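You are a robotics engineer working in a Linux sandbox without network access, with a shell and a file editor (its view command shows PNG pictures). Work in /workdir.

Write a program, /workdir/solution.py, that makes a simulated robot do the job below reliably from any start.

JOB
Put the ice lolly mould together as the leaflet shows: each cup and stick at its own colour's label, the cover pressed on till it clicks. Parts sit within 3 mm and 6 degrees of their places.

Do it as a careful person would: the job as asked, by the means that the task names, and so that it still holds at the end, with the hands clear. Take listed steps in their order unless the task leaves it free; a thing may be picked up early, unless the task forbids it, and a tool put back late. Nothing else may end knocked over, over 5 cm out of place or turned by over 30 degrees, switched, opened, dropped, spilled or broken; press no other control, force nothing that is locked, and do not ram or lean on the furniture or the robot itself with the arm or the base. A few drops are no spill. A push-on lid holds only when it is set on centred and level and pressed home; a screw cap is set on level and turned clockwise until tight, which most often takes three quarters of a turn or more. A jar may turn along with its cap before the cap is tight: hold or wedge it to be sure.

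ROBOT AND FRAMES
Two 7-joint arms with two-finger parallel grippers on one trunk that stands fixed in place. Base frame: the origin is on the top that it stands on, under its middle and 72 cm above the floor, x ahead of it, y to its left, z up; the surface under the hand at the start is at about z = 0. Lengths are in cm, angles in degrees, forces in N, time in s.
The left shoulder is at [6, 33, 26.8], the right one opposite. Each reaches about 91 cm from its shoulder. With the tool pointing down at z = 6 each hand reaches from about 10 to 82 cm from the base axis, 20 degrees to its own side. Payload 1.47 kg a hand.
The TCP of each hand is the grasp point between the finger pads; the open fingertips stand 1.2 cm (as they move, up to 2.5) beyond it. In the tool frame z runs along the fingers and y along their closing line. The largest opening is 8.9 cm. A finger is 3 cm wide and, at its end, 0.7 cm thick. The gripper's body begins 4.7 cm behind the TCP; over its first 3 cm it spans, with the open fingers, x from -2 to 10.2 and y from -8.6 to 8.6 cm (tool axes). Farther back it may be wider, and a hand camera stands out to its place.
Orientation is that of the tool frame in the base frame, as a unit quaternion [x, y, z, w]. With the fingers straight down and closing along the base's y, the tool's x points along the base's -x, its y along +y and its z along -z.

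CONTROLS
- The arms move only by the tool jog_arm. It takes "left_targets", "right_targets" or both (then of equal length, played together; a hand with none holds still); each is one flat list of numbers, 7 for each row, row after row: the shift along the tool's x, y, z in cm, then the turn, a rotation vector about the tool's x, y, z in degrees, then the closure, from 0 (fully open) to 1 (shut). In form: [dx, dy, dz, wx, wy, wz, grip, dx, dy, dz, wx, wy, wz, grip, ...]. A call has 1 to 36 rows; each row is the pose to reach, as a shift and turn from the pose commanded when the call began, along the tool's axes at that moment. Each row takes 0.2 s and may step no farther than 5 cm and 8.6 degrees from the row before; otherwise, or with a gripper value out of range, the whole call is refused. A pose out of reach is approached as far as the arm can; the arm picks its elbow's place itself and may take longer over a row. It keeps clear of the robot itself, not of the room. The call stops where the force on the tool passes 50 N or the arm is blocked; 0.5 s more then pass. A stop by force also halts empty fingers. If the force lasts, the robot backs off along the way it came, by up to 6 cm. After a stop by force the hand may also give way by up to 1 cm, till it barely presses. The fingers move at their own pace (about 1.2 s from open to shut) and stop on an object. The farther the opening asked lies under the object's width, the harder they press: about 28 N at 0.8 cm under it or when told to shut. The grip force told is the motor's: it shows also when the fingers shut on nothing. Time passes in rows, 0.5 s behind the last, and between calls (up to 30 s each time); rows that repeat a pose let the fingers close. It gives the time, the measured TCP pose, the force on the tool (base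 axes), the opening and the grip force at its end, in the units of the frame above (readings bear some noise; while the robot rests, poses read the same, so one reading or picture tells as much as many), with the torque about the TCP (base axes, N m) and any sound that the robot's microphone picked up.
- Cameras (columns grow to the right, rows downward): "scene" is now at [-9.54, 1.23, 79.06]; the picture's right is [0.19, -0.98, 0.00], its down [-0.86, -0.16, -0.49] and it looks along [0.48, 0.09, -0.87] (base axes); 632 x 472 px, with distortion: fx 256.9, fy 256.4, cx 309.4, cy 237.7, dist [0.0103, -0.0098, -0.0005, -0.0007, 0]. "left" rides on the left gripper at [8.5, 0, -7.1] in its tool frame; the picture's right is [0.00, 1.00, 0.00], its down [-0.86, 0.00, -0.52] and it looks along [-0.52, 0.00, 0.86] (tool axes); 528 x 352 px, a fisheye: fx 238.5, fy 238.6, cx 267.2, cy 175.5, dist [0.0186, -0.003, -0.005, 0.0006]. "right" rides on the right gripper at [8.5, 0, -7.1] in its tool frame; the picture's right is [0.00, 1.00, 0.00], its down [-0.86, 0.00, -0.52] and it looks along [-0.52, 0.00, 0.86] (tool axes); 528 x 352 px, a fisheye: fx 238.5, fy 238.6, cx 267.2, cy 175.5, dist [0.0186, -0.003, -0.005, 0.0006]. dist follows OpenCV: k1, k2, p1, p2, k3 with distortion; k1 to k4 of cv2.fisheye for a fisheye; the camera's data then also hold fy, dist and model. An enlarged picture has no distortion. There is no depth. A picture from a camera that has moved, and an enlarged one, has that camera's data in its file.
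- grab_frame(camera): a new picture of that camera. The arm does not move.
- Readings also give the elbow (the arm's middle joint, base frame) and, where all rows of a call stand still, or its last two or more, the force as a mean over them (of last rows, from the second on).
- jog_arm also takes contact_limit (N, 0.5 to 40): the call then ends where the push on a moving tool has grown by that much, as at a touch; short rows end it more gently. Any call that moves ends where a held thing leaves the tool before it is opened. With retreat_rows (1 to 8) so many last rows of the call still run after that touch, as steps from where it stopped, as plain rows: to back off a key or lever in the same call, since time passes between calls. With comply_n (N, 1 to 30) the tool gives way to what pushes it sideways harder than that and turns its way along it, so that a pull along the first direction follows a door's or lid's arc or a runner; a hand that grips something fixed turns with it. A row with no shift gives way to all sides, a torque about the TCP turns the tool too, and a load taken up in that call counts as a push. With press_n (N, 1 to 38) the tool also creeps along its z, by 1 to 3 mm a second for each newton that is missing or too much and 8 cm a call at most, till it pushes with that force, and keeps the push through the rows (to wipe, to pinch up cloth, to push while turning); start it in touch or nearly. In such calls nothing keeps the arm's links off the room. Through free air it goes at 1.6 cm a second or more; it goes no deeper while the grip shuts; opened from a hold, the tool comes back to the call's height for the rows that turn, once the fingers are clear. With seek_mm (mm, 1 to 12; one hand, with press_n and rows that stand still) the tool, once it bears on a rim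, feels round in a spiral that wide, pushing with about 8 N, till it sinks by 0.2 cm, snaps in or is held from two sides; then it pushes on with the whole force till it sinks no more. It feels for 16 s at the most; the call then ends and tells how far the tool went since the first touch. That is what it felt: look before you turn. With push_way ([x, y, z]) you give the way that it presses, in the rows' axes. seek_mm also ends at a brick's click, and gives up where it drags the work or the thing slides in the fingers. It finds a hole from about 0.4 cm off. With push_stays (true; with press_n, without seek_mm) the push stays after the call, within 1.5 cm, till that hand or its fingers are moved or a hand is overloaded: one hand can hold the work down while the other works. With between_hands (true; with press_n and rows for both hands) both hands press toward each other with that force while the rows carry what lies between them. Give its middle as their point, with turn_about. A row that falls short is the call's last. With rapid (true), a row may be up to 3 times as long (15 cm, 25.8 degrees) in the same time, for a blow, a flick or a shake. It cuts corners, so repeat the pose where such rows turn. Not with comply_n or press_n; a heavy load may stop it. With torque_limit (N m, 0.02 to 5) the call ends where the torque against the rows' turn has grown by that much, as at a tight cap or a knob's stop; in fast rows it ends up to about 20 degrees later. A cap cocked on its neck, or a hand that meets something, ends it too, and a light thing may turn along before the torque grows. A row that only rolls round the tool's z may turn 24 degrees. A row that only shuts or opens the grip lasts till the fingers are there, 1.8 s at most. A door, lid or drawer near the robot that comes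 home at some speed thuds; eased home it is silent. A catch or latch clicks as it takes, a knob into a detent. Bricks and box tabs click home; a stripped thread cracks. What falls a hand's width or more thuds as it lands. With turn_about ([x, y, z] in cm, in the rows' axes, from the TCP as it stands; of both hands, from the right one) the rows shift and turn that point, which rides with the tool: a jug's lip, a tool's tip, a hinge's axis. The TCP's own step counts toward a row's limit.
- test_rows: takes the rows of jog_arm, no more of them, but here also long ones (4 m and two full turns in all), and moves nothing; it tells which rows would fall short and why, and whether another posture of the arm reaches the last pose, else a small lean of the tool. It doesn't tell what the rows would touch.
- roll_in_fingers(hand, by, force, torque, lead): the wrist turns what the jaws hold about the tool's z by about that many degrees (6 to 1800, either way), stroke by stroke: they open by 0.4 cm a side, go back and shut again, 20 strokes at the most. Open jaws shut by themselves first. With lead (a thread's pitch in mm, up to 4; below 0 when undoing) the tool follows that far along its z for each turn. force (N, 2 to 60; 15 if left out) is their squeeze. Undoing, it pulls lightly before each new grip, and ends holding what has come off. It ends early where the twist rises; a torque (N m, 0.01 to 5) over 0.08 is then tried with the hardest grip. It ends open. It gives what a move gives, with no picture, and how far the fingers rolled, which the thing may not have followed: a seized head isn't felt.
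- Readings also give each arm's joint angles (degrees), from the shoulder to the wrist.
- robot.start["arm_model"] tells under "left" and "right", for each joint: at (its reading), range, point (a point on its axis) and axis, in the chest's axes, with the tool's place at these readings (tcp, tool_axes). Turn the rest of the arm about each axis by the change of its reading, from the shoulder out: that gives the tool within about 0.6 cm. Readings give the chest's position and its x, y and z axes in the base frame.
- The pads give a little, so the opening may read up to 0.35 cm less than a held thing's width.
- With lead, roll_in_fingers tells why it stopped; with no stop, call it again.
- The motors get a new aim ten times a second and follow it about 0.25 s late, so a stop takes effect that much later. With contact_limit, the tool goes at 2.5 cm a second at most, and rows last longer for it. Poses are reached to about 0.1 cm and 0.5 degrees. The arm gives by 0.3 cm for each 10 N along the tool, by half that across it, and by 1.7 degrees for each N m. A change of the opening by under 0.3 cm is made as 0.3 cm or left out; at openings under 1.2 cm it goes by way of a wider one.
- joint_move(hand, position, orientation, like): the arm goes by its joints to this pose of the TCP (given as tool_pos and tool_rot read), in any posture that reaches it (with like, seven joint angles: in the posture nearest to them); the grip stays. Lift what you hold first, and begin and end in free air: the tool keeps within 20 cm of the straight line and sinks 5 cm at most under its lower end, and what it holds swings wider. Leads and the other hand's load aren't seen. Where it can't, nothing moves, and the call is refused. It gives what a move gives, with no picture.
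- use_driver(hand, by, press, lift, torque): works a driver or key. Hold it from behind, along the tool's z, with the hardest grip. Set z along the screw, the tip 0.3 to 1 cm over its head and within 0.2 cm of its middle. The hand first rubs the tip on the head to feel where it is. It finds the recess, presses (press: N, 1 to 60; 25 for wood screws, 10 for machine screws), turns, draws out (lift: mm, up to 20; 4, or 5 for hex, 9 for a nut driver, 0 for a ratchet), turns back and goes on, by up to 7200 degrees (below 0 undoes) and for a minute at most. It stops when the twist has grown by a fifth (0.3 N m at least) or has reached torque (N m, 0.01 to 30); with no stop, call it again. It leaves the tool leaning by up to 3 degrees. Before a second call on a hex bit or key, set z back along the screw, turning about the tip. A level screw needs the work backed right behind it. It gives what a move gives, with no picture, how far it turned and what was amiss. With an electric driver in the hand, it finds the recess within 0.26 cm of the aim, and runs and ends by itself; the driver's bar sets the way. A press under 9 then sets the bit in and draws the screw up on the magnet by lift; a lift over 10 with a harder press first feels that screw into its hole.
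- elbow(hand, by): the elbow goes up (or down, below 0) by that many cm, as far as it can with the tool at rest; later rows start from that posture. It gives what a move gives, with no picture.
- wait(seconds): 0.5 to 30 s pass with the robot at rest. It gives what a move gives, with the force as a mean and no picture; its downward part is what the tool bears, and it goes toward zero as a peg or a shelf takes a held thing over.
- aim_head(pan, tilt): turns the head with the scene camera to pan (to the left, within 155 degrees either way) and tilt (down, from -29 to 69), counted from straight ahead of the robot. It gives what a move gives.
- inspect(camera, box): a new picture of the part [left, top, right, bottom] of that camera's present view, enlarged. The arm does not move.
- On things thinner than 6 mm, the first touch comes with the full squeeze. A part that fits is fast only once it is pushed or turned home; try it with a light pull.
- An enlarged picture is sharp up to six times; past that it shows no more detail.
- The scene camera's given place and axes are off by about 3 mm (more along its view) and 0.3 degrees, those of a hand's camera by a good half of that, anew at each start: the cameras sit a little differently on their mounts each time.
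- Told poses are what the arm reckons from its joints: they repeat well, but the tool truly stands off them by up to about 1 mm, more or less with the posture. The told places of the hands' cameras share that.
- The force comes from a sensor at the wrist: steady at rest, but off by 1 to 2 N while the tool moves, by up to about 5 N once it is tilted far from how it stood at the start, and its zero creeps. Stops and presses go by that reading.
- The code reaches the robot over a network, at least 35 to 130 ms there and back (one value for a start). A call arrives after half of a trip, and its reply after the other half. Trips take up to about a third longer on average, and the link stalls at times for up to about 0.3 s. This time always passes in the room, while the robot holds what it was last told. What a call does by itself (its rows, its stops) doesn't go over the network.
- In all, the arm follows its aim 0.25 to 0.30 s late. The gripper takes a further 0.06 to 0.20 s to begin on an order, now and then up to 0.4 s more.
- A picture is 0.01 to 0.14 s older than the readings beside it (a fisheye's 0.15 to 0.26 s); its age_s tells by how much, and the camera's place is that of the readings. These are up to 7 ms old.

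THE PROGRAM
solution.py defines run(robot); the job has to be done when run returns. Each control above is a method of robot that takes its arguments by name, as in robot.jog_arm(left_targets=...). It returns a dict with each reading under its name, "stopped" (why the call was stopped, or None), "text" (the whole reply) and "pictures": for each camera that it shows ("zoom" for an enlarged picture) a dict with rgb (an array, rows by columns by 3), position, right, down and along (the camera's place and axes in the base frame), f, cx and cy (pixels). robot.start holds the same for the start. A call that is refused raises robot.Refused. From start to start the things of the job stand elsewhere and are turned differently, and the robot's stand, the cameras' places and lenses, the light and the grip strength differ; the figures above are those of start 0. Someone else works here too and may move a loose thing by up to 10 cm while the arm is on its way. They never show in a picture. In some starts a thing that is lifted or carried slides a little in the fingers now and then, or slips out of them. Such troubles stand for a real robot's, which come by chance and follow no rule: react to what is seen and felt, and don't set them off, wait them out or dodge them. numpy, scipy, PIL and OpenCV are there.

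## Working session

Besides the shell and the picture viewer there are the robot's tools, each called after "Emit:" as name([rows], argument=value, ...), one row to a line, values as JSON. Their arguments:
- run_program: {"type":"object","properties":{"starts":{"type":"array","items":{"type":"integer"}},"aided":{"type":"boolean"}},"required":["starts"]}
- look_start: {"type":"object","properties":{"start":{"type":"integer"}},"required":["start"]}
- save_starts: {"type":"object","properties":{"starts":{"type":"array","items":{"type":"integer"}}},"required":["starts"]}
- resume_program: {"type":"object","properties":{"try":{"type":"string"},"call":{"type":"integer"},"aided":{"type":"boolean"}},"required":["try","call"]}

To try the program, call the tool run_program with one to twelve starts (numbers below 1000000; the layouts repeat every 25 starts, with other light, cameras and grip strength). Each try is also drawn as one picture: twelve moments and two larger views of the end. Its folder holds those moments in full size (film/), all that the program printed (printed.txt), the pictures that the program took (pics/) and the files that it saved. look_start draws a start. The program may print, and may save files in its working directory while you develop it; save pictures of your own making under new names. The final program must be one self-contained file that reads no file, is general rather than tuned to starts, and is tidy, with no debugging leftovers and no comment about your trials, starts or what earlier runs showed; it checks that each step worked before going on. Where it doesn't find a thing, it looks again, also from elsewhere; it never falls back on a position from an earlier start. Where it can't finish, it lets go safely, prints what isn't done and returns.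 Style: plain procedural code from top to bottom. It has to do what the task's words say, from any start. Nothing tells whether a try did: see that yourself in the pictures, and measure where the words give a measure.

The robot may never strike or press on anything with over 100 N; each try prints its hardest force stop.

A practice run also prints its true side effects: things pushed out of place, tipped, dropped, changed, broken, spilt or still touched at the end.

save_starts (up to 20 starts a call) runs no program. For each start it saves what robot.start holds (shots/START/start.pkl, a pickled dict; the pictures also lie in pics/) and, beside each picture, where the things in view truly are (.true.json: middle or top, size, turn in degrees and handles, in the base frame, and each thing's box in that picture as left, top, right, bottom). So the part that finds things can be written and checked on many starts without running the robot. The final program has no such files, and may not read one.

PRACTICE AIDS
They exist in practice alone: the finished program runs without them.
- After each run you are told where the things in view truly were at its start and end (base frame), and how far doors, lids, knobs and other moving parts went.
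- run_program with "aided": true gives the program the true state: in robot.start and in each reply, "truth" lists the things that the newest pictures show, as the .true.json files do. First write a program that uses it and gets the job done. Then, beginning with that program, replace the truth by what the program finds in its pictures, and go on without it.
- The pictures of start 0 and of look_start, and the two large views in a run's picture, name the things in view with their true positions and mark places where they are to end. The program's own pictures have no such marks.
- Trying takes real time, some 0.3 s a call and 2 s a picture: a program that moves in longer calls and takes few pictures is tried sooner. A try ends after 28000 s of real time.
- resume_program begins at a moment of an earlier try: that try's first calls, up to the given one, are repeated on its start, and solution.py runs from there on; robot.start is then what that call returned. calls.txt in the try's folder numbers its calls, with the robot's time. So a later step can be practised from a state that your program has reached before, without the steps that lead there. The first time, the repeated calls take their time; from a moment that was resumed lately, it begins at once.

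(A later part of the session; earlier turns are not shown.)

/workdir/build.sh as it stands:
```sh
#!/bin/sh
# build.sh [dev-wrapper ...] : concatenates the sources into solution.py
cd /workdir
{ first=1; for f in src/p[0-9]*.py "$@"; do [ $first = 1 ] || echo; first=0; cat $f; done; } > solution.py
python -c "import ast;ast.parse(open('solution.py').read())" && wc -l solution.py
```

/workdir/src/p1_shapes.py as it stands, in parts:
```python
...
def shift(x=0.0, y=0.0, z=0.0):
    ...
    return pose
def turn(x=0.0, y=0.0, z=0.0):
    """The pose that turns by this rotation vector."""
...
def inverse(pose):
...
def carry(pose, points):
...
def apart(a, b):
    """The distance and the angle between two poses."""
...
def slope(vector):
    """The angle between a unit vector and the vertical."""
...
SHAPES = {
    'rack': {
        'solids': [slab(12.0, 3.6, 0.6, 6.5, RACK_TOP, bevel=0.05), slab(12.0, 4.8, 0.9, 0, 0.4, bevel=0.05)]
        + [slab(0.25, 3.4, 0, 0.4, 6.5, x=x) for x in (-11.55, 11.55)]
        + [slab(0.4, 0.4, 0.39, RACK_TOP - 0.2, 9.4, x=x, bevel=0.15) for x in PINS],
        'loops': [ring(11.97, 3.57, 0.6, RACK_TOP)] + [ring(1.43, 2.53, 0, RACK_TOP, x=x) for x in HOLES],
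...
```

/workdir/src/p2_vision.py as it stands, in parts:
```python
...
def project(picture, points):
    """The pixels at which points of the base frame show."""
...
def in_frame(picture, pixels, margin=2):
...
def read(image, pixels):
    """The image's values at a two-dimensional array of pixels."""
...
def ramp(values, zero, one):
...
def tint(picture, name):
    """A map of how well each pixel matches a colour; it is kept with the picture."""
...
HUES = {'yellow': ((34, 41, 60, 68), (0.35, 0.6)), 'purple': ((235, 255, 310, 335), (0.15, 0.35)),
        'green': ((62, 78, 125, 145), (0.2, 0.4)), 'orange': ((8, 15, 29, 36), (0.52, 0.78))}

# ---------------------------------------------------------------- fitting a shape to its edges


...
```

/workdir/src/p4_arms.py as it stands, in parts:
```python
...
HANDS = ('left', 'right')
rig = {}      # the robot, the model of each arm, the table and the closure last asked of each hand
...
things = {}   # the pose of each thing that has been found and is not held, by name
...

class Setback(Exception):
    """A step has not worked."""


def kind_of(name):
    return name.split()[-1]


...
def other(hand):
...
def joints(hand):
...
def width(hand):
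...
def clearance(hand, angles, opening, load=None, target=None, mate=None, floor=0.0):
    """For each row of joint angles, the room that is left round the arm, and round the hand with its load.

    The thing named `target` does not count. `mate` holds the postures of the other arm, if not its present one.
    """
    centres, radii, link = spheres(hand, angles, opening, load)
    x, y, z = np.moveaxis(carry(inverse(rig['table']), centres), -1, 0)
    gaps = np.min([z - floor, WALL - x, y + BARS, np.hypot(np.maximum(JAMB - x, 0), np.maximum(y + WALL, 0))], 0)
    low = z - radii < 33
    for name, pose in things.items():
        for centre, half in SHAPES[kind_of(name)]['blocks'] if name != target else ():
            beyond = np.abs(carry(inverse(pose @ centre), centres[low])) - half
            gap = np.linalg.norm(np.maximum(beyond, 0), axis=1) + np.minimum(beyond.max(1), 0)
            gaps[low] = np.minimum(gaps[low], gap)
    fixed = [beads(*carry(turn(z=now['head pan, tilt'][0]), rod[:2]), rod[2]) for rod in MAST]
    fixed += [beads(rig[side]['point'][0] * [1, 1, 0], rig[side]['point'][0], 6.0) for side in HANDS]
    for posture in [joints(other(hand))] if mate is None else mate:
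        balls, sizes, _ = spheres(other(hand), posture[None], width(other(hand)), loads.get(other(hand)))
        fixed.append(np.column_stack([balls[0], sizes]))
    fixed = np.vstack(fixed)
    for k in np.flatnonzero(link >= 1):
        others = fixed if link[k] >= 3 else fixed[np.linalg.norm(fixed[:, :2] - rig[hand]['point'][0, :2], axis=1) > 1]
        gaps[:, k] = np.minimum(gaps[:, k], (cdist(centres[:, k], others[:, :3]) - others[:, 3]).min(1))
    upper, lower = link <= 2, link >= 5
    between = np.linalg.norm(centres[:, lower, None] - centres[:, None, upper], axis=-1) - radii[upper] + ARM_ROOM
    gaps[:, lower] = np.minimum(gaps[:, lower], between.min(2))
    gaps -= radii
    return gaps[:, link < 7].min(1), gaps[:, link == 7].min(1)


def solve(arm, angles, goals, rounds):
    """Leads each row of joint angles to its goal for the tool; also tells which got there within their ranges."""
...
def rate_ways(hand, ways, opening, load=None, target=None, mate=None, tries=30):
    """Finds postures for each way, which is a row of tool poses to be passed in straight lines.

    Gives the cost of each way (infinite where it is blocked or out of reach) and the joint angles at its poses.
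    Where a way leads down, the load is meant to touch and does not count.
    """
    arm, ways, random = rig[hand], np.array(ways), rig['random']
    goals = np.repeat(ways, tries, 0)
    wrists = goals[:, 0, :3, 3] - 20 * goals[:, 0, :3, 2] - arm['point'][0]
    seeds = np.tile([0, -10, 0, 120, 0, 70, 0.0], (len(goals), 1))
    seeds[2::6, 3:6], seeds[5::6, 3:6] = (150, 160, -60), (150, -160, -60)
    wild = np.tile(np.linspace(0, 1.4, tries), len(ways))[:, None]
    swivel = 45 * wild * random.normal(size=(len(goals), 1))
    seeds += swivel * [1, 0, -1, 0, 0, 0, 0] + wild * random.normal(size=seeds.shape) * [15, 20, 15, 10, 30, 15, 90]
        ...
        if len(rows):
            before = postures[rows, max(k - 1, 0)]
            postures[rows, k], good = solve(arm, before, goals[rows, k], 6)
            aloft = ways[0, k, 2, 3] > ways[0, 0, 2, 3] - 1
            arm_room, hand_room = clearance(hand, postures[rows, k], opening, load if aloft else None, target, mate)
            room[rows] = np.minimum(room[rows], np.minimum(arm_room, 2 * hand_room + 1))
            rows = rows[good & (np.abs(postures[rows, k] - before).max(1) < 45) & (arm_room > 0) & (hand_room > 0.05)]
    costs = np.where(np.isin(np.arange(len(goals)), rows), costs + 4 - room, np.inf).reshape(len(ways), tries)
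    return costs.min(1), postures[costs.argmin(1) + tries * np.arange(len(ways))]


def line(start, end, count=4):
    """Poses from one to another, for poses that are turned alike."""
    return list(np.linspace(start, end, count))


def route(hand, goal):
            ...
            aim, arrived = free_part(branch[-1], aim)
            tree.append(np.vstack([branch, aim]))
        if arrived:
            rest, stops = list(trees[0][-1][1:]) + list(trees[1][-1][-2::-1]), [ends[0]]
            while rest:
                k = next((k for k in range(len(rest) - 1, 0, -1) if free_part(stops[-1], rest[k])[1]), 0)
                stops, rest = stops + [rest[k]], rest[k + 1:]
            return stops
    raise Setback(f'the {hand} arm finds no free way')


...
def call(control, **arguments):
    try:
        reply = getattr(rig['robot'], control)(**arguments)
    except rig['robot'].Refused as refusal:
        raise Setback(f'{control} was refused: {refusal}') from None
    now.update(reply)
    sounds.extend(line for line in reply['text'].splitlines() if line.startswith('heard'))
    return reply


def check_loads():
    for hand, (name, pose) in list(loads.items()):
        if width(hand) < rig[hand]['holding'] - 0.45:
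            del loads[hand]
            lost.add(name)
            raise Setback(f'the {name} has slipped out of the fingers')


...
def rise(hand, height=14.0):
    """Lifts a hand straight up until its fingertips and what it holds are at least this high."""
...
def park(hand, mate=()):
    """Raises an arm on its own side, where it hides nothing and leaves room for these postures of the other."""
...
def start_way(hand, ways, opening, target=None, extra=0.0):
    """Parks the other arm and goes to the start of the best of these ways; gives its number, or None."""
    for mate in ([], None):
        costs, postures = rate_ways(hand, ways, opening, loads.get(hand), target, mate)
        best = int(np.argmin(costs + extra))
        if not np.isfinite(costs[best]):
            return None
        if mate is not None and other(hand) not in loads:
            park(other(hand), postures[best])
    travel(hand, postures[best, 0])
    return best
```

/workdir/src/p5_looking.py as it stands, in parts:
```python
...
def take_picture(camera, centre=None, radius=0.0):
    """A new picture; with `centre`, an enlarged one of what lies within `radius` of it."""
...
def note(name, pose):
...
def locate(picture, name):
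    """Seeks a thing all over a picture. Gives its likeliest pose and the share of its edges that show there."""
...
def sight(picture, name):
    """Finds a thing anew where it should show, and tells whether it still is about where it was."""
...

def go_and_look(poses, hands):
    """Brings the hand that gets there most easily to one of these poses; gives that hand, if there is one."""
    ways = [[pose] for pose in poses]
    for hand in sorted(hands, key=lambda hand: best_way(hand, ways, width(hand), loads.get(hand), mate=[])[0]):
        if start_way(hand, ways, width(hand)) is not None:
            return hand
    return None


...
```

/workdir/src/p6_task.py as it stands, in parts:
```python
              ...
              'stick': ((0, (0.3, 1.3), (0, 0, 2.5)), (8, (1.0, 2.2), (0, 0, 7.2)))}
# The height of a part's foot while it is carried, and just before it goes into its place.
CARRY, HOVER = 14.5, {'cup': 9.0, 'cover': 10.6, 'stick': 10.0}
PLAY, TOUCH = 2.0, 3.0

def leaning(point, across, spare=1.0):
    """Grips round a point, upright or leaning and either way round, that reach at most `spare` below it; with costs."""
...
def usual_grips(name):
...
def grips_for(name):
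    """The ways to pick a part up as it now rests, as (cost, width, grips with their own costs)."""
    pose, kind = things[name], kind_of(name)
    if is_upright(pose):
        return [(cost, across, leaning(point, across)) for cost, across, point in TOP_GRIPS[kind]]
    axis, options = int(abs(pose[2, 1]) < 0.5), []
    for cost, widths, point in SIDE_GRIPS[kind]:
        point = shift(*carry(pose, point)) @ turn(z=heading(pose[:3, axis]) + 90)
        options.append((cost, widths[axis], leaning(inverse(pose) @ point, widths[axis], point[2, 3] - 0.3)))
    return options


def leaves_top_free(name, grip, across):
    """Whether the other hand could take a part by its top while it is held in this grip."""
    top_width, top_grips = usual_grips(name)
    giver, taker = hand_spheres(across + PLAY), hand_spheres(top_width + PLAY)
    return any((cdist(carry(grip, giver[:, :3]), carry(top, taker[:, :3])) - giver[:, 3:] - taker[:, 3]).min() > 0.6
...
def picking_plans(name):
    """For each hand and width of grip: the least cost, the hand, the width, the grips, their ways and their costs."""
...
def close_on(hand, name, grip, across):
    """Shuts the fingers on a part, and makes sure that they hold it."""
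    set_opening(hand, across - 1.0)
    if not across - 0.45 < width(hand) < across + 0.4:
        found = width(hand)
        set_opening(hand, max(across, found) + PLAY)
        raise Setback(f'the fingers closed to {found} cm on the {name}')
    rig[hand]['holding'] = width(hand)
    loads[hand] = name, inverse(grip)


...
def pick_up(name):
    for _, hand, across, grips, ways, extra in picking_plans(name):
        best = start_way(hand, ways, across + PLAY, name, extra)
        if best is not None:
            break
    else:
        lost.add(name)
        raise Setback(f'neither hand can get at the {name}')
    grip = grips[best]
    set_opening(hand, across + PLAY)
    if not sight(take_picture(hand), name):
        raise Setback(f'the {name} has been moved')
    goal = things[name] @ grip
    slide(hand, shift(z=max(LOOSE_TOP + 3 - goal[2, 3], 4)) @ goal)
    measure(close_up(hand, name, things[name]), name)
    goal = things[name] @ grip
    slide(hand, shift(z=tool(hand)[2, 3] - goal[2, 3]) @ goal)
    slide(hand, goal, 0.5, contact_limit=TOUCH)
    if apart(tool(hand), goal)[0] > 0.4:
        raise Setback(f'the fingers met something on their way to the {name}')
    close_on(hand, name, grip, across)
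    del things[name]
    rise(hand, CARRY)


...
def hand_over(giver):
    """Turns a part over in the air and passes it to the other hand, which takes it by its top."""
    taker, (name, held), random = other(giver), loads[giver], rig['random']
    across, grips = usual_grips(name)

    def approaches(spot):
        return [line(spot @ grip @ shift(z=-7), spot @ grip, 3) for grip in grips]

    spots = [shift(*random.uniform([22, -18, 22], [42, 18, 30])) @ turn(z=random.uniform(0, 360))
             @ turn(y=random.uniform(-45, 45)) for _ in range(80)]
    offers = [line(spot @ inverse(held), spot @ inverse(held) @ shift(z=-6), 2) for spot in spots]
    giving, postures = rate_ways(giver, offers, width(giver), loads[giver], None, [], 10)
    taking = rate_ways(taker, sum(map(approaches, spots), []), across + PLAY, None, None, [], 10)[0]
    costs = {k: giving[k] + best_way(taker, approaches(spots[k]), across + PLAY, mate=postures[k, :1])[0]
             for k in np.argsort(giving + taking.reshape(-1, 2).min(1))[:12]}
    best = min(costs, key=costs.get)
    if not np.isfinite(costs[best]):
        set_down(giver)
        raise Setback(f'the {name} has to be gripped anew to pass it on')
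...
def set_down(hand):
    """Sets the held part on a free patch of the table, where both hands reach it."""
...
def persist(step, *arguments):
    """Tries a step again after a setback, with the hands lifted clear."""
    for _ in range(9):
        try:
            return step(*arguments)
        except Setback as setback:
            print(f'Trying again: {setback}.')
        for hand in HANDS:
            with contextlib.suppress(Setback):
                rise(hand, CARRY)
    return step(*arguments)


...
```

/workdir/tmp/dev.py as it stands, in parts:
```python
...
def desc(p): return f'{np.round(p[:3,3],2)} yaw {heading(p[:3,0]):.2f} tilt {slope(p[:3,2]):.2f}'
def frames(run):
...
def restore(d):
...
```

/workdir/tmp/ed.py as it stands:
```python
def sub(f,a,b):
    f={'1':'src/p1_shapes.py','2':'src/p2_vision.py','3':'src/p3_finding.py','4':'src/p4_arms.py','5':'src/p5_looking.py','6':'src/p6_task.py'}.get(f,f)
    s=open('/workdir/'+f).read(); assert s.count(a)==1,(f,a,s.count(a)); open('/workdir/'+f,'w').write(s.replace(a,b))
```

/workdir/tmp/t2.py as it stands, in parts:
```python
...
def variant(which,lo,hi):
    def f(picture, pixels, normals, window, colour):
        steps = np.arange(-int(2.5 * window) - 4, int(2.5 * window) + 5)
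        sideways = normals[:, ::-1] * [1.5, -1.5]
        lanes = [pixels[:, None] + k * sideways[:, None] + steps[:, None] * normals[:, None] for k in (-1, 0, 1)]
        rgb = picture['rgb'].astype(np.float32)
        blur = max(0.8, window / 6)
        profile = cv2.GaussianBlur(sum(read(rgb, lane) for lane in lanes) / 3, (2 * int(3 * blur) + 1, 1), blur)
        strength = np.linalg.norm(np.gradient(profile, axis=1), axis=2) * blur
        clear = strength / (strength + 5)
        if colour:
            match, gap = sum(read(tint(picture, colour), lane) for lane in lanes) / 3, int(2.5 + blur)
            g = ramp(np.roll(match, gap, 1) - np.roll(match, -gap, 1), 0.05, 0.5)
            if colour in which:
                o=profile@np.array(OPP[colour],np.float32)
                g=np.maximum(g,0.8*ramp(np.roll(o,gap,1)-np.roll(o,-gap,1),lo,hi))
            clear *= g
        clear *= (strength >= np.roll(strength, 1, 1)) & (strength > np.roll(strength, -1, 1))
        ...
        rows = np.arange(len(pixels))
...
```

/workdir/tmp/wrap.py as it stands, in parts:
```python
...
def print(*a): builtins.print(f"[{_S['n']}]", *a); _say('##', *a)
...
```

View /workdir/tmp/a.png

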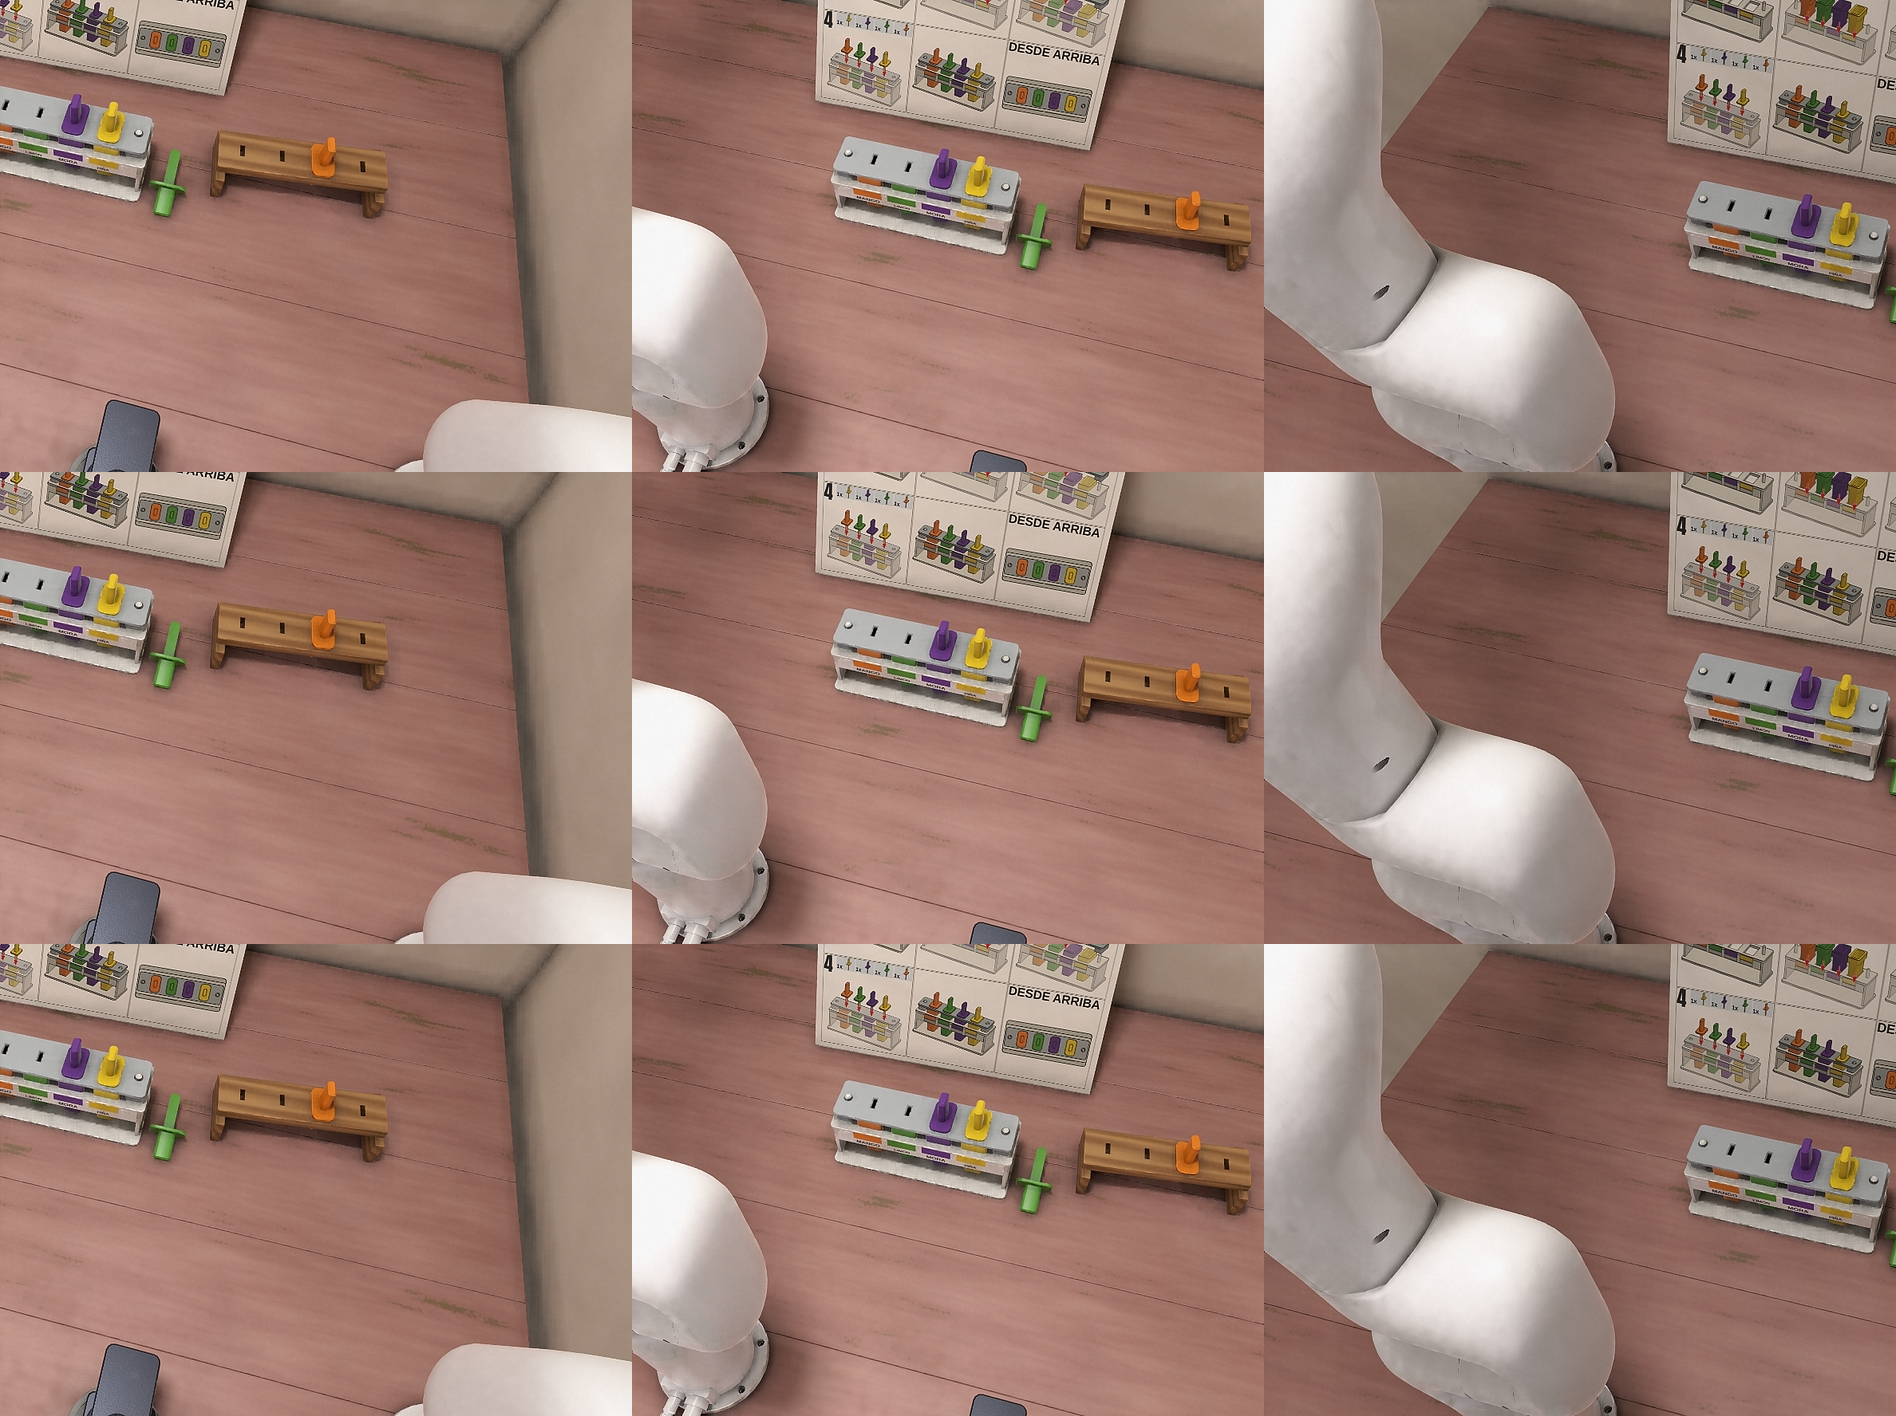

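```bash
cd /workdir && cat > tmp/e1.py <<'E'
exec(open('/workdir/tmp/ed.py').read())
# 1 glare
sub('2','''        match, gap = sum(read(tint(picture, colour), lane) for lane in lanes) / 3, int(2.5 + blur)
        clear *= ramp(np.roll(match, gap, 1) - np.roll(match, -gap, 1), 0.05, 0.5)
''','''        match, gap = sum(read(tint(picture, colour), lane) for lane in lanes) / 3, int(2.5 + blur)
        fades = [np.roll(values, gap, 1) - np.roll(values, -gap, 1) for values in (match, profile @ CASTS[colour])]
        clear *= np.maximum(ramp(fades[0], 0.05, 0.5), 0.8 * ramp(fades[1], 3, 12))
''')
sub('2','''(0.52, 0.78))}
''','''(0.52, 0.78))}
# What is left of each colour where glare makes it pale, as weights of red, green and blue.
CASTS = {'yellow': (0, 1, -1), 'purple': (0, -1, 1), 'green': (-0.5, 1, -0.5), 'orange': (1, -1, 0), 'dark': (0, 0, 0)}
''')
# 3 margins
sub('4','''rig[side]['point'][0], 6.0) for side''','''rig[side]['point'][0], 7.5) for side''')
# 5 variation
sub('4','''    return costs.min(1), postures[costs.argmin(1) + tries * np.arange(len(ways))]''',
'''    costs += 1.5 * rig['setbacks'] * (random.uniform(size=costs.shape) + 2 * random.uniform(size=(len(ways), 1)))
    return costs.min(1), postures[costs.argmin(1) + tries * np.arange(len(ways))]''')
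sub('4','''    Where a way leads down, the load is meant to touch and does not count.
''','''    Where a way leads down, the load is meant to touch and does not count. After setbacks chance has a part in
    the costs, so that a new attempt goes about it differently.
''')
sub('4','''class Setback(Exception):
    """A step has not worked."""
''','''class Setback(Exception):
    """A step has not worked."""


class Blocked(Setback):
    """An arm cannot go where it should, and has stayed where it was."""
''')
sub('4',"raise Setback(f'the {hand} arm finds no free way')","raise Blocked(f'the {hand} arm finds no free way')")
sub('4',"raise Setback(f'{control} was refused: {refusal}')","raise Blocked(f'{control} was refused: {refusal}')")
sub('4','''            park(other(hand), postures[best])
''','''            with contextlib.suppress(Blocked):
                park(other(hand), postures[best])
''')
sub('6','''    for _ in range(9):
        try:
            return step(*arguments)
        except Setback as setback:
            print(f'Trying again: {setback}.')
        for hand in HANDS:
            with contextlib.suppress(Setback):
                rise(hand, CARRY)
    return step(*arguments)
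''','''    for rig['setbacks'] in itertools.count():
        try:
            return step(*arguments)
        except Setback as setback:
            if rig['setbacks'] >= PATIENCE:
                raise
            print(f'Trying again: {setback}.')
        for hand in HANDS:
            with contextlib.suppress(Setback):
                rise(hand, CARRY)
''')
sub('6',"PLAY, TOUCH = 2.0, 3.0","PLAY, TOUCH, PATIENCE = 2.0, 3.0, 11")
# 2 hand-over
sub('6','''    spots = [shift(*random.uniform([22, -18, 22], [42, 18, 30])) @ turn(z=random.uniform(0, 360))
             @ turn(y=random.uniform(-45, 45)) for _ in range(80)]
''','''    spots = [shift(*random.uniform([24, -15, 22], [42, 15, 30])) @ turn(z=random.uniform(0, 360))
             @ turn(y=random.uniform(-45, 45)) for _ in range(240)]
    spots = sorted(spots, key=lambda spot: (spot @ inverse(held))[1, 2] * rig[giver]['point'][0, 1])[:80]
''')
sub('6','''    """Turns a part over in the air and passes it to the other hand, which takes it by its top."""''',
'''    """Turns a part upright in the air, holding it out toward the other hand, which takes it by its top."""''')
sub('6','''    across, grips = usual_grips(name)

    def approaches''','''    across, grips = usual_grips(name)
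    if not leaves_top_free(name, inverse(held), width(giver)):
        set_down(giver)
        raise Setback(f'the {name} has to be gripped anew to pass it on')

    def approaches''')
# 4 lengthwise grips
sub('6','''# The height of a part's foot''','''# Where there is no room beside it, the fingers close along its z: on this width, at this height, and this deep.
END_GRIPS = {'cup': (7.6, 3.8, 2.0), 'stick': (0.4, 5.4, 0.75)}
# The height of a part's foot''')
sub('6','''widths[axis], point[2, 3] - 0.3)))
    return options
''','''widths[axis], point[2, 3] - 0.3)))
    if kind in END_GRIPS:
        across, height, depth = END_GRIPS[kind]
        upward = min((turn(z=yaw) @ turn(y=90) for yaw in range(0, 360, 90)), key=lambda way: slope((pose @ way)[:3, 2]))
        top = max(SHAPES[kind]['solids'][0]['points'] @ upward[:3, 2])
        options.append((30, across, leaning(shift(z=height) @ upward @ shift(z=top) @ turn(z=90), across, depth)))
    return options
''')
# neighbours
sub('5','''def go_and_look(''','''def look_round(picture, name):
    """Notes anew where the loose things near one are, as far as the picture shows them well."""
    for neighbour, pose in list(things.items()):
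        if neighbour not in (name, 'leaflet', *mounted) and apart(pose, things[name])[0] < 22:
            if in_frame(picture, project(picture, carry(pose, [0, 0, 4])), 20):
                pose, share = locate(picture, neighbour)
                if share > 0.75:
                    note(neighbour, pose)


def go_and_look(''')
sub('6','''    if not sight(take_picture(hand), name):
        raise Setback(f'the {name} has been moved')
    goal = things[name] @ grip
''','''    picture = take_picture(hand)
    stayed = sight(picture, name)
    look_round(picture, name)
    goal = things[name] @ grip
    if not stayed or not is_free(hand, goal, name):
        raise Setback(f'the {name} or a thing near it has been moved')
''')
sub('4','''def line(start''','''def is_free(hand, goal, target):
    """Whether there is room for the hand at a pose that it is to reach in a straight line."""
    angles, _ = solve(rig[hand], joints(hand)[None], goal[None], 12)
    return min(clearance(hand, angles, width(hand), None, target))[0] > -0.3


def line(start''')
E
python tmp/e1.py && cat > tmp/t1.py <<'E'
exec(open('/workdir/tmp/dev.py').read())
np.set_printoptions(precision=2,suppress=True)
F=frames('012_start8'); restore(F[-1]); rig['setbacks']=0
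for cost,across,grips in grips_for('green stick'):
    print(cost,across,[(c,desc(things['green stick']@g),(things['green stick']@g)[:3,1]) for c,g in grips[:1]],len(grips))
t0=time.time()
for p in picking_plans('green stick'): print(p[:3])
print(time.time()-t0)
E
python tmp/t1.py
```

```text
0 1.3 [(0, '[40.4   1.64  3.32] yaw 179.37 tilt 180.00', array([0.01, 1.  , 0.  ]))] 8
8 2.2 [(0, '[35.85  1.69  2.8 ] yaw 179.37 tilt 180.00', array([0.01, 1.  , 0.  ]))] 4
30 0.4 [(0, '[36.83  1.68  4.42] yaw 89.37 tilt 165.72', array([ 0.97, -0.01,  0.25]))] 4
(np.float64(54.853132967774684), 'left', 0.4)
(np.float64(55.56611636780143), 'right', 0.4)
(np.float64(inf), 'left', 1.3)
(np.float64(inf), 'right', 1.3)
(np.float64(inf), 'left', 2.2)
(np.float64(inf), 'right', 2.2)
0.6903114318847656
```

```bash
cd /workdir && cat > tmp/e1.py <<'E'
exec(open('/workdir/tmp/ed.py').read())
sub('4',"        if width(hand) < rig[hand]['holding'] - 0.45:","        if not is_holding(hand, rig[hand]['holding']):")
sub('4','''def check_loads():''','''def is_holding(hand, across):
    return max(across - 0.45, across / 2) < width(hand)


def check_loads():''')
sub('6',"    if not across - 0.45 < width(hand) < across + 0.4:","    if not is_holding(hand, across) or width(hand) > across + 0.4:")
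E
python tmp/e1.py && ./build.sh tmp/wrap.py
```

```text
1478 solution.py
```

Emit:
run_program(starts=[2,3,5,6,7,8,9,10,11,12,13,14], aided=true)

```text
start 2: the program ran to its end; ended at 9 s after 6 calls; force stops 0; side effects: none; picture: runs/014_start2/film.png
truly, at the start (base frame, cm): ice lolly rack middle [44.8, 11.4, 4.7], turned -85.0 degrees; orange lolly cup middle [16.3, 24.8, 3.8], turned -80.0 degrees; orange lolly stick middle [44.8, -23.2, 5.2], turned -104.0 degrees; green lolly cup middle [38.4, 28.6, 3.8], turned 98.0 degrees; green lolly stick middle [33.6, -9.3, 1.6], turned 100.0 degrees; purple lolly cup middle [24.3, 25.4, 3.8], turned 32.0 degrees; purple lolly stick middle [43.6, -28.1, 5.2], turned -104.0 degrees; yellow lolly cup middle [54.6, 34.5, 3.8], turned -114.0 degrees; yellow lolly stick middle [46.1, -18.4, 5.2], turned -104.0 degrees; lolly mould cover middle [19.8, 6.7, 1.0], turned -65.0 degrees; leaflet middle [64.4, 5.4, 13.3], turned -90.0 degrees; wooden drying stand middle [45.4, -20.8, 2.9], turned -104.0 degrees
truly, at the end (base frame, cm): ice lolly rack middle [44.8, 11.4, 4.7], turned -85.0 degrees; orange lolly cup middle [16.3, 24.8, 3.8], turned -80.0 degrees; orange lolly stick middle [44.8, -23.2, 5.2], turned -104.0 degrees; green lolly cup middle [38.4, 28.6, 3.8], turned 98.0 degrees; green lolly stick middle [33.6, -9.3, 1.6], turned 100.0 degrees; purple lolly cup middle [24.3, 25.4, 3.8], turned 32.0 degrees; purple lolly stick middle [43.6, -28.1, 5.2], turned -104.0 degrees; yellow lolly cup middle [54.6, 34.5, 3.8], turned -114.0 degrees; yellow lolly stick middle [46.1, -18.4, 5.2], turned -104.0 degrees; lolly mould cover middle [19.8, 6.7, 1.0], turned -65.0 degrees
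[6] Traceback (most recent call last):
  File "solution.py", line 1475, in run
    try: _run(robot)
         ~~~~^^^^^^^
  File "solution.py", line 1388, in run
    persist(get_bearings)
    ~~~~~~~^^^^^^^^^^^^^^
  File "solution.py", line 1362, in persist
    return step(*arguments)
  File "solution.py", line 1374, in get_bearings
    survey('rack')
    ~~~~~~^^^^^^^^
  File "solution.py", line 1468, in g
    _say(f'--- {fn}', *[x for x in a if isinstance(x, str)]); return f(*a)
                                                                     ~^^^^
  File "solution.py", line 985, in survey
    examine(take_picture('scene', carry(rig['table'], [-40, y, 3]), 32))
    ~~~~~~~^^^^^^^^^^^^^^^^^^^^^^^^^^^^^^^^^^^^^^^^^^^^^^^^^^^^^^^^^^^^^
  File "solution.py", line 978, in examine
    pose, share = locate(picture, name)
                  ~~~~~~^^^^^^^^^^^^^^^
  File "solution.py", line 1449, in locate
    t0 = time.time(); _S['in'] = 1; pose, share = _locate(picture, name); _S['in'] = 0
                                                  ~~~~~~~^^^^^^^^^^^^^^^
  File "solution.py", line 934, in locate
    fits = [refit(picture, name, pose, 1.0) for pose in starts if is_plausible(picture, name, pose)]
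            ~~~~~^^^^^^^^^^^^^^^^^^^^^^^^^^
  File "solution.py", line 1454, in refit
    new, share = _refit(picture, name, pose, reach)
                 ~~~~~~^^^^^^^^^^^^^^^^^^^^^^^^^^^^
  File "solution.py", line 901, in refit
    return fit_resting(picture, shape_of(name, pose), pose, colour_of(name), screens(name, pose), reach)
  File "solution.py", line 350, in fit_resting
    return fit(picture, shape, pose, shift(*pose[:3, 3]), [3, 3, height, 0.15, 0.15, 20], colour, others, reach)
  File "solution.py", line 1459, in fit
    new, share = _fit(picture, shape, pose, frame, spread, colour, others, reach)
                 ~~~~^^^^^^^^^^^^^^^^^^^^^^^^^^^^^^^^^^^^^^^^^^^^^^^^^^^^^^^^^^^^
  File "solution.py", line 333, in fit
    offsets, clear = edge_offsets(picture, pixels, normals, window, colour)
                     ~~~~~~~~~~~~^^^^^^^^^^^^^^^^^^^^^^^^^^^^^^^^^^^^^^^^^^
  File "solution.py", line 304, in edge_offsets
    fades = [np.roll(values, gap, 1) - np.roll(values, -gap, 1) for values in (match, profile @ CASTS[colour])]
                                                                                                ~~~~~^^^^^^^^
KeyError: 'wood'

[6] mounted 0 pictures 1 real 9 sim 8.4

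start 3: the program ran to its end; ended at 11 s after 7 calls; force stops 0; side effects: none; picture: runs/014_start3/film.png
truly, at the start (base frame, cm): ice lolly rack middle [45.0, 13.9, 4.7], turned 97.0 degrees; orange lolly cup middle [36.7, 56.6, 3.8], turned 42.0 degrees; orange lolly stick middle [43.6, -17.7, 5.2], turned -106.0 degrees; green lolly cup middle [33.2, 25.5, 3.8], turned 77.0 degrees; green lolly stick middle [46.3, -8.1, 5.2], turned -106.0 degrees; purple lolly cup middle [28.8, 37.9, 3.8], turned -179.0 degrees; purple lolly stick middle [42.2, -22.5, 5.2], turned -106.0 degrees; yellow lolly cup middle [54.6, 42.2, 3.8], turned -30.0 degrees; yellow lolly stick middle [44.9, -12.9, 5.2], turned -106.0 degrees; lolly mould cover middle [30.9, 6.1, 1.0], turned 88.0 degrees; wooden drying stand middle [44.2, -15.3, 2.9], turned -106.0 degrees; leaflet middle [63.9, 14.0, 13.3], turned -89.0 degrees
truly, at the end (base frame, cm): ice lolly rack middle [45.0, 13.9, 4.7], turned 97.0 degrees; orange lolly cup middle [36.7, 56.6, 3.8], turned 42.0 degrees; orange lolly stick middle [43.6, -17.7, 5.2], turned -106.0 degrees; green lolly cup middle [33.2, 25.5, 3.8], turned 77.0 degrees; green lolly stick middle [46.3, -8.1, 5.2], turned -106.0 degrees; purple lolly cup middle [28.8, 37.9, 3.8], turned -179.0 degrees; purple lolly stick middle [42.2, -22.5, 5.2], turned -106.0 degrees; yellow lolly cup middle [54.6, 42.2, 3.8], turned -30.0 degrees; yellow lolly stick middle [44.9, -12.9, 5.2], turned -106.0 degrees; lolly mould cover middle [30.9, 6.1, 1.0], turned 88.0 degrees
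[7] Traceback (most recent call last):
  File "solution.py", line 1475, in run
    try: _run(robot)
         ~~~~^^^^^^^
  File "solution.py", line 1388, in run
    persist(get_bearings)
    ~~~~~~~^^^^^^^^^^^^^^
  File "solution.py", line 1362, in persist
    return step(*arguments)
  File "solution.py", line 1374, in get_bearings
    survey('rack')
    ~~~~~~^^^^^^^^
  File "solution.py", line 1468, in g
    _say(f'--- {fn}', *[x for x in a if isinstance(x, str)]); return f(*a)
                                                                     ~^^^^
  File "solution.py", line 985, in survey
    examine(take_picture('scene', carry(rig['table'], [-40, y, 3]), 32))
    ~~~~~~~^^^^^^^^^^^^^^^^^^^^^^^^^^^^^^^^^^^^^^^^^^^^^^^^^^^^^^^^^^^^^
  File "solution.py", line 978, in examine
    pose, share = locate(picture, name)
                  ~~~~~~^^^^^^^^^^^^^^^
  File "solution.py", line 1449, in locate
    t0 = time.time(); _S['in'] = 1; pose, share = _locate(picture, name); _S['in'] = 0
                                                  ~~~~~~~^^^^^^^^^^^^^^^
  File "solution.py", line 934, in locate
    fits = [refit(picture, name, pose, 1.0) for pose in starts if is_plausible(picture, name, pose)]
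            ~~~~~^^^^^^^^^^^^^^^^^^^^^^^^^^
  File "solution.py", line 1454, in refit
    new, share = _refit(picture, name, pose, reach)
                 ~~~~~~^^^^^^^^^^^^^^^^^^^^^^^^^^^^
  File "solution.py", line 901, in refit
    return fit_resting(picture, shape_of(name, pose), pose, colour_of(name), screens(name, pose), reach)
  File "solution.py", line 350, in fit_resting
    return fit(picture, shape, pose, shift(*pose[:3, 3]), [3, 3, height, 0.15, 0.15, 20], colour, others, reach)
  File "solution.py", line 1459, in fit
    new, share = _fit(picture, shape, pose, frame, spread, colour, others, reach)
                 ~~~~^^^^^^^^^^^^^^^^^^^^^^^^^^^^^^^^^^^^^^^^^^^^^^^^^^^^^^^^^^^^
  File "solution.py", line 333, in fit
    offsets, clear = edge_offsets(picture, pixels, normals, window, colour)
                     ~~~~~~~~~~~~^^^^^^^^^^^^^^^^^^^^^^^^^^^^^^^^^^^^^^^^^^
  File "solution.py", line 304, in edge_offsets
    fades = [np.roll(values, gap, 1) - np.roll(values, -gap, 1) for values in (match, profile @ CASTS[colour])]
                                                                                                ~~~~~^^^^^^^^
KeyError: 'wood'

[7] mounted 0 pictures 1 real 12 sim 11.2

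start 5: the program ran to its end; ended at 9 s after 6 calls; force stops 0; side effects: none; picture: runs/014_start5/film.png
truly, at the start (base frame, cm): ice lolly rack middle [36.0, 12.8, 4.7], turned -97.0 degrees; orange lolly cup middle [22.5, 40.1, 3.8], turned 54.0 degrees; orange lolly stick middle [39.5, -14.5, 5.2], turned -90.0 degrees; green lolly cup middle [47.9, 37.2, 3.8], turned -70.0 degrees; green lolly stick middle [39.5, -4.5, 5.2], turned -90.0 degrees; purple lolly cup middle [47.1, 28.5, 3.8], turned -71.0 degrees; purple lolly stick middle [34.3, -32.1, 1.6], turned 151.0 degrees; yellow lolly cup middle [31.2, 47.1, 3.8], turned 115.0 degrees; yellow lolly stick middle [39.5, -9.5, 5.2], turned -90.0 degrees; lolly mould cover middle [18.7, 16.4, 1.0], turned 97.0 degrees; leaflet middle [64.0, 13.8, 13.3], turned -88.0 degrees; wooden drying stand middle [39.5, -12.0, 2.9], turned -90.0 degrees
truly, at the end (base frame, cm): ice lolly rack middle [36.0, 12.8, 4.7], turned -97.0 degrees; orange lolly cup middle [22.5, 40.1, 3.8], turned 54.0 degrees; orange lolly stick middle [39.5, -14.5, 5.2], turned -90.0 degrees; green lolly cup middle [47.9, 37.2, 3.8], turned -70.0 degrees; green lolly stick middle [39.5, -4.5, 5.2], turned -90.0 degrees; purple lolly cup middle [47.1, 28.5, 3.8], turned -71.0 degrees; purple lolly stick middle [34.3, -32.1, 1.6], turned 151.0 degrees; yellow lolly cup middle [31.2, 47.1, 3.8], turned 115.0 degrees; yellow lolly stick middle [39.5, -9.5, 5.2], turned -90.0 degrees; lolly mould cover middle [18.7, 16.4, 1.0], turned 97.0 degrees
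[6] Traceback (most recent call last):
  File "solution.py", line 1475, in run
    try: _run(robot)
         ~~~~^^^^^^^
  File "solution.py", line 1388, in run
    persist(get_bearings)
    ~~~~~~~^^^^^^^^^^^^^^
  File "solution.py", line 1362, in persist
    return step(*arguments)
  File "solution.py", line 1374, in get_bearings
    survey('rack')
    ~~~~~~^^^^^^^^
  File "solution.py", line 1468, in g
    _say(f'--- {fn}', *[x for x in a if isinstance(x, str)]); return f(*a)
                                                                     ~^^^^
  File "solution.py", line 985, in survey
    examine(take_picture('scene', carry(rig['table'], [-40, y, 3]), 32))
    ~~~~~~~^^^^^^^^^^^^^^^^^^^^^^^^^^^^^^^^^^^^^^^^^^^^^^^^^^^^^^^^^^^^^
  File "solution.py", line 978, in examine
    pose, share = locate(picture, name)
                  ~~~~~~^^^^^^^^^^^^^^^
  File "solution.py", line 1449, in locate
    t0 = time.time(); _S['in'] = 1; pose, share = _locate(picture, name); _S['in'] = 0
                                                  ~~~~~~~^^^^^^^^^^^^^^^
  File "solution.py", line 934, in locate
    fits = [refit(picture, name, pose, 1.0) for pose in starts if is_plausible(picture, name, pose)]
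            ~~~~~^^^^^^^^^^^^^^^^^^^^^^^^^^
  File "solution.py", line 1454, in refit
    new, share = _refit(picture, name, pose, reach)
                 ~~~~~~^^^^^^^^^^^^^^^^^^^^^^^^^^^^
  File "solution.py", line 901, in refit
    return fit_resting(picture, shape_of(name, pose), pose, colour_of(name), screens(name, pose), reach)
  File "solution.py", line 350, in fit_resting
    return fit(picture, shape, pose, shift(*pose[:3, 3]), [3, 3, height, 0.15, 0.15, 20], colour, others, reach)
  File "solution.py", line 1459, in fit
    new, share = _fit(picture, shape, pose, frame, spread, colour, others, reach)
                 ~~~~^^^^^^^^^^^^^^^^^^^^^^^^^^^^^^^^^^^^^^^^^^^^^^^^^^^^^^^^^^^^
  File "solution.py", line 333, in fit
    offsets, clear = edge_offsets(picture, pixels, normals, window, colour)
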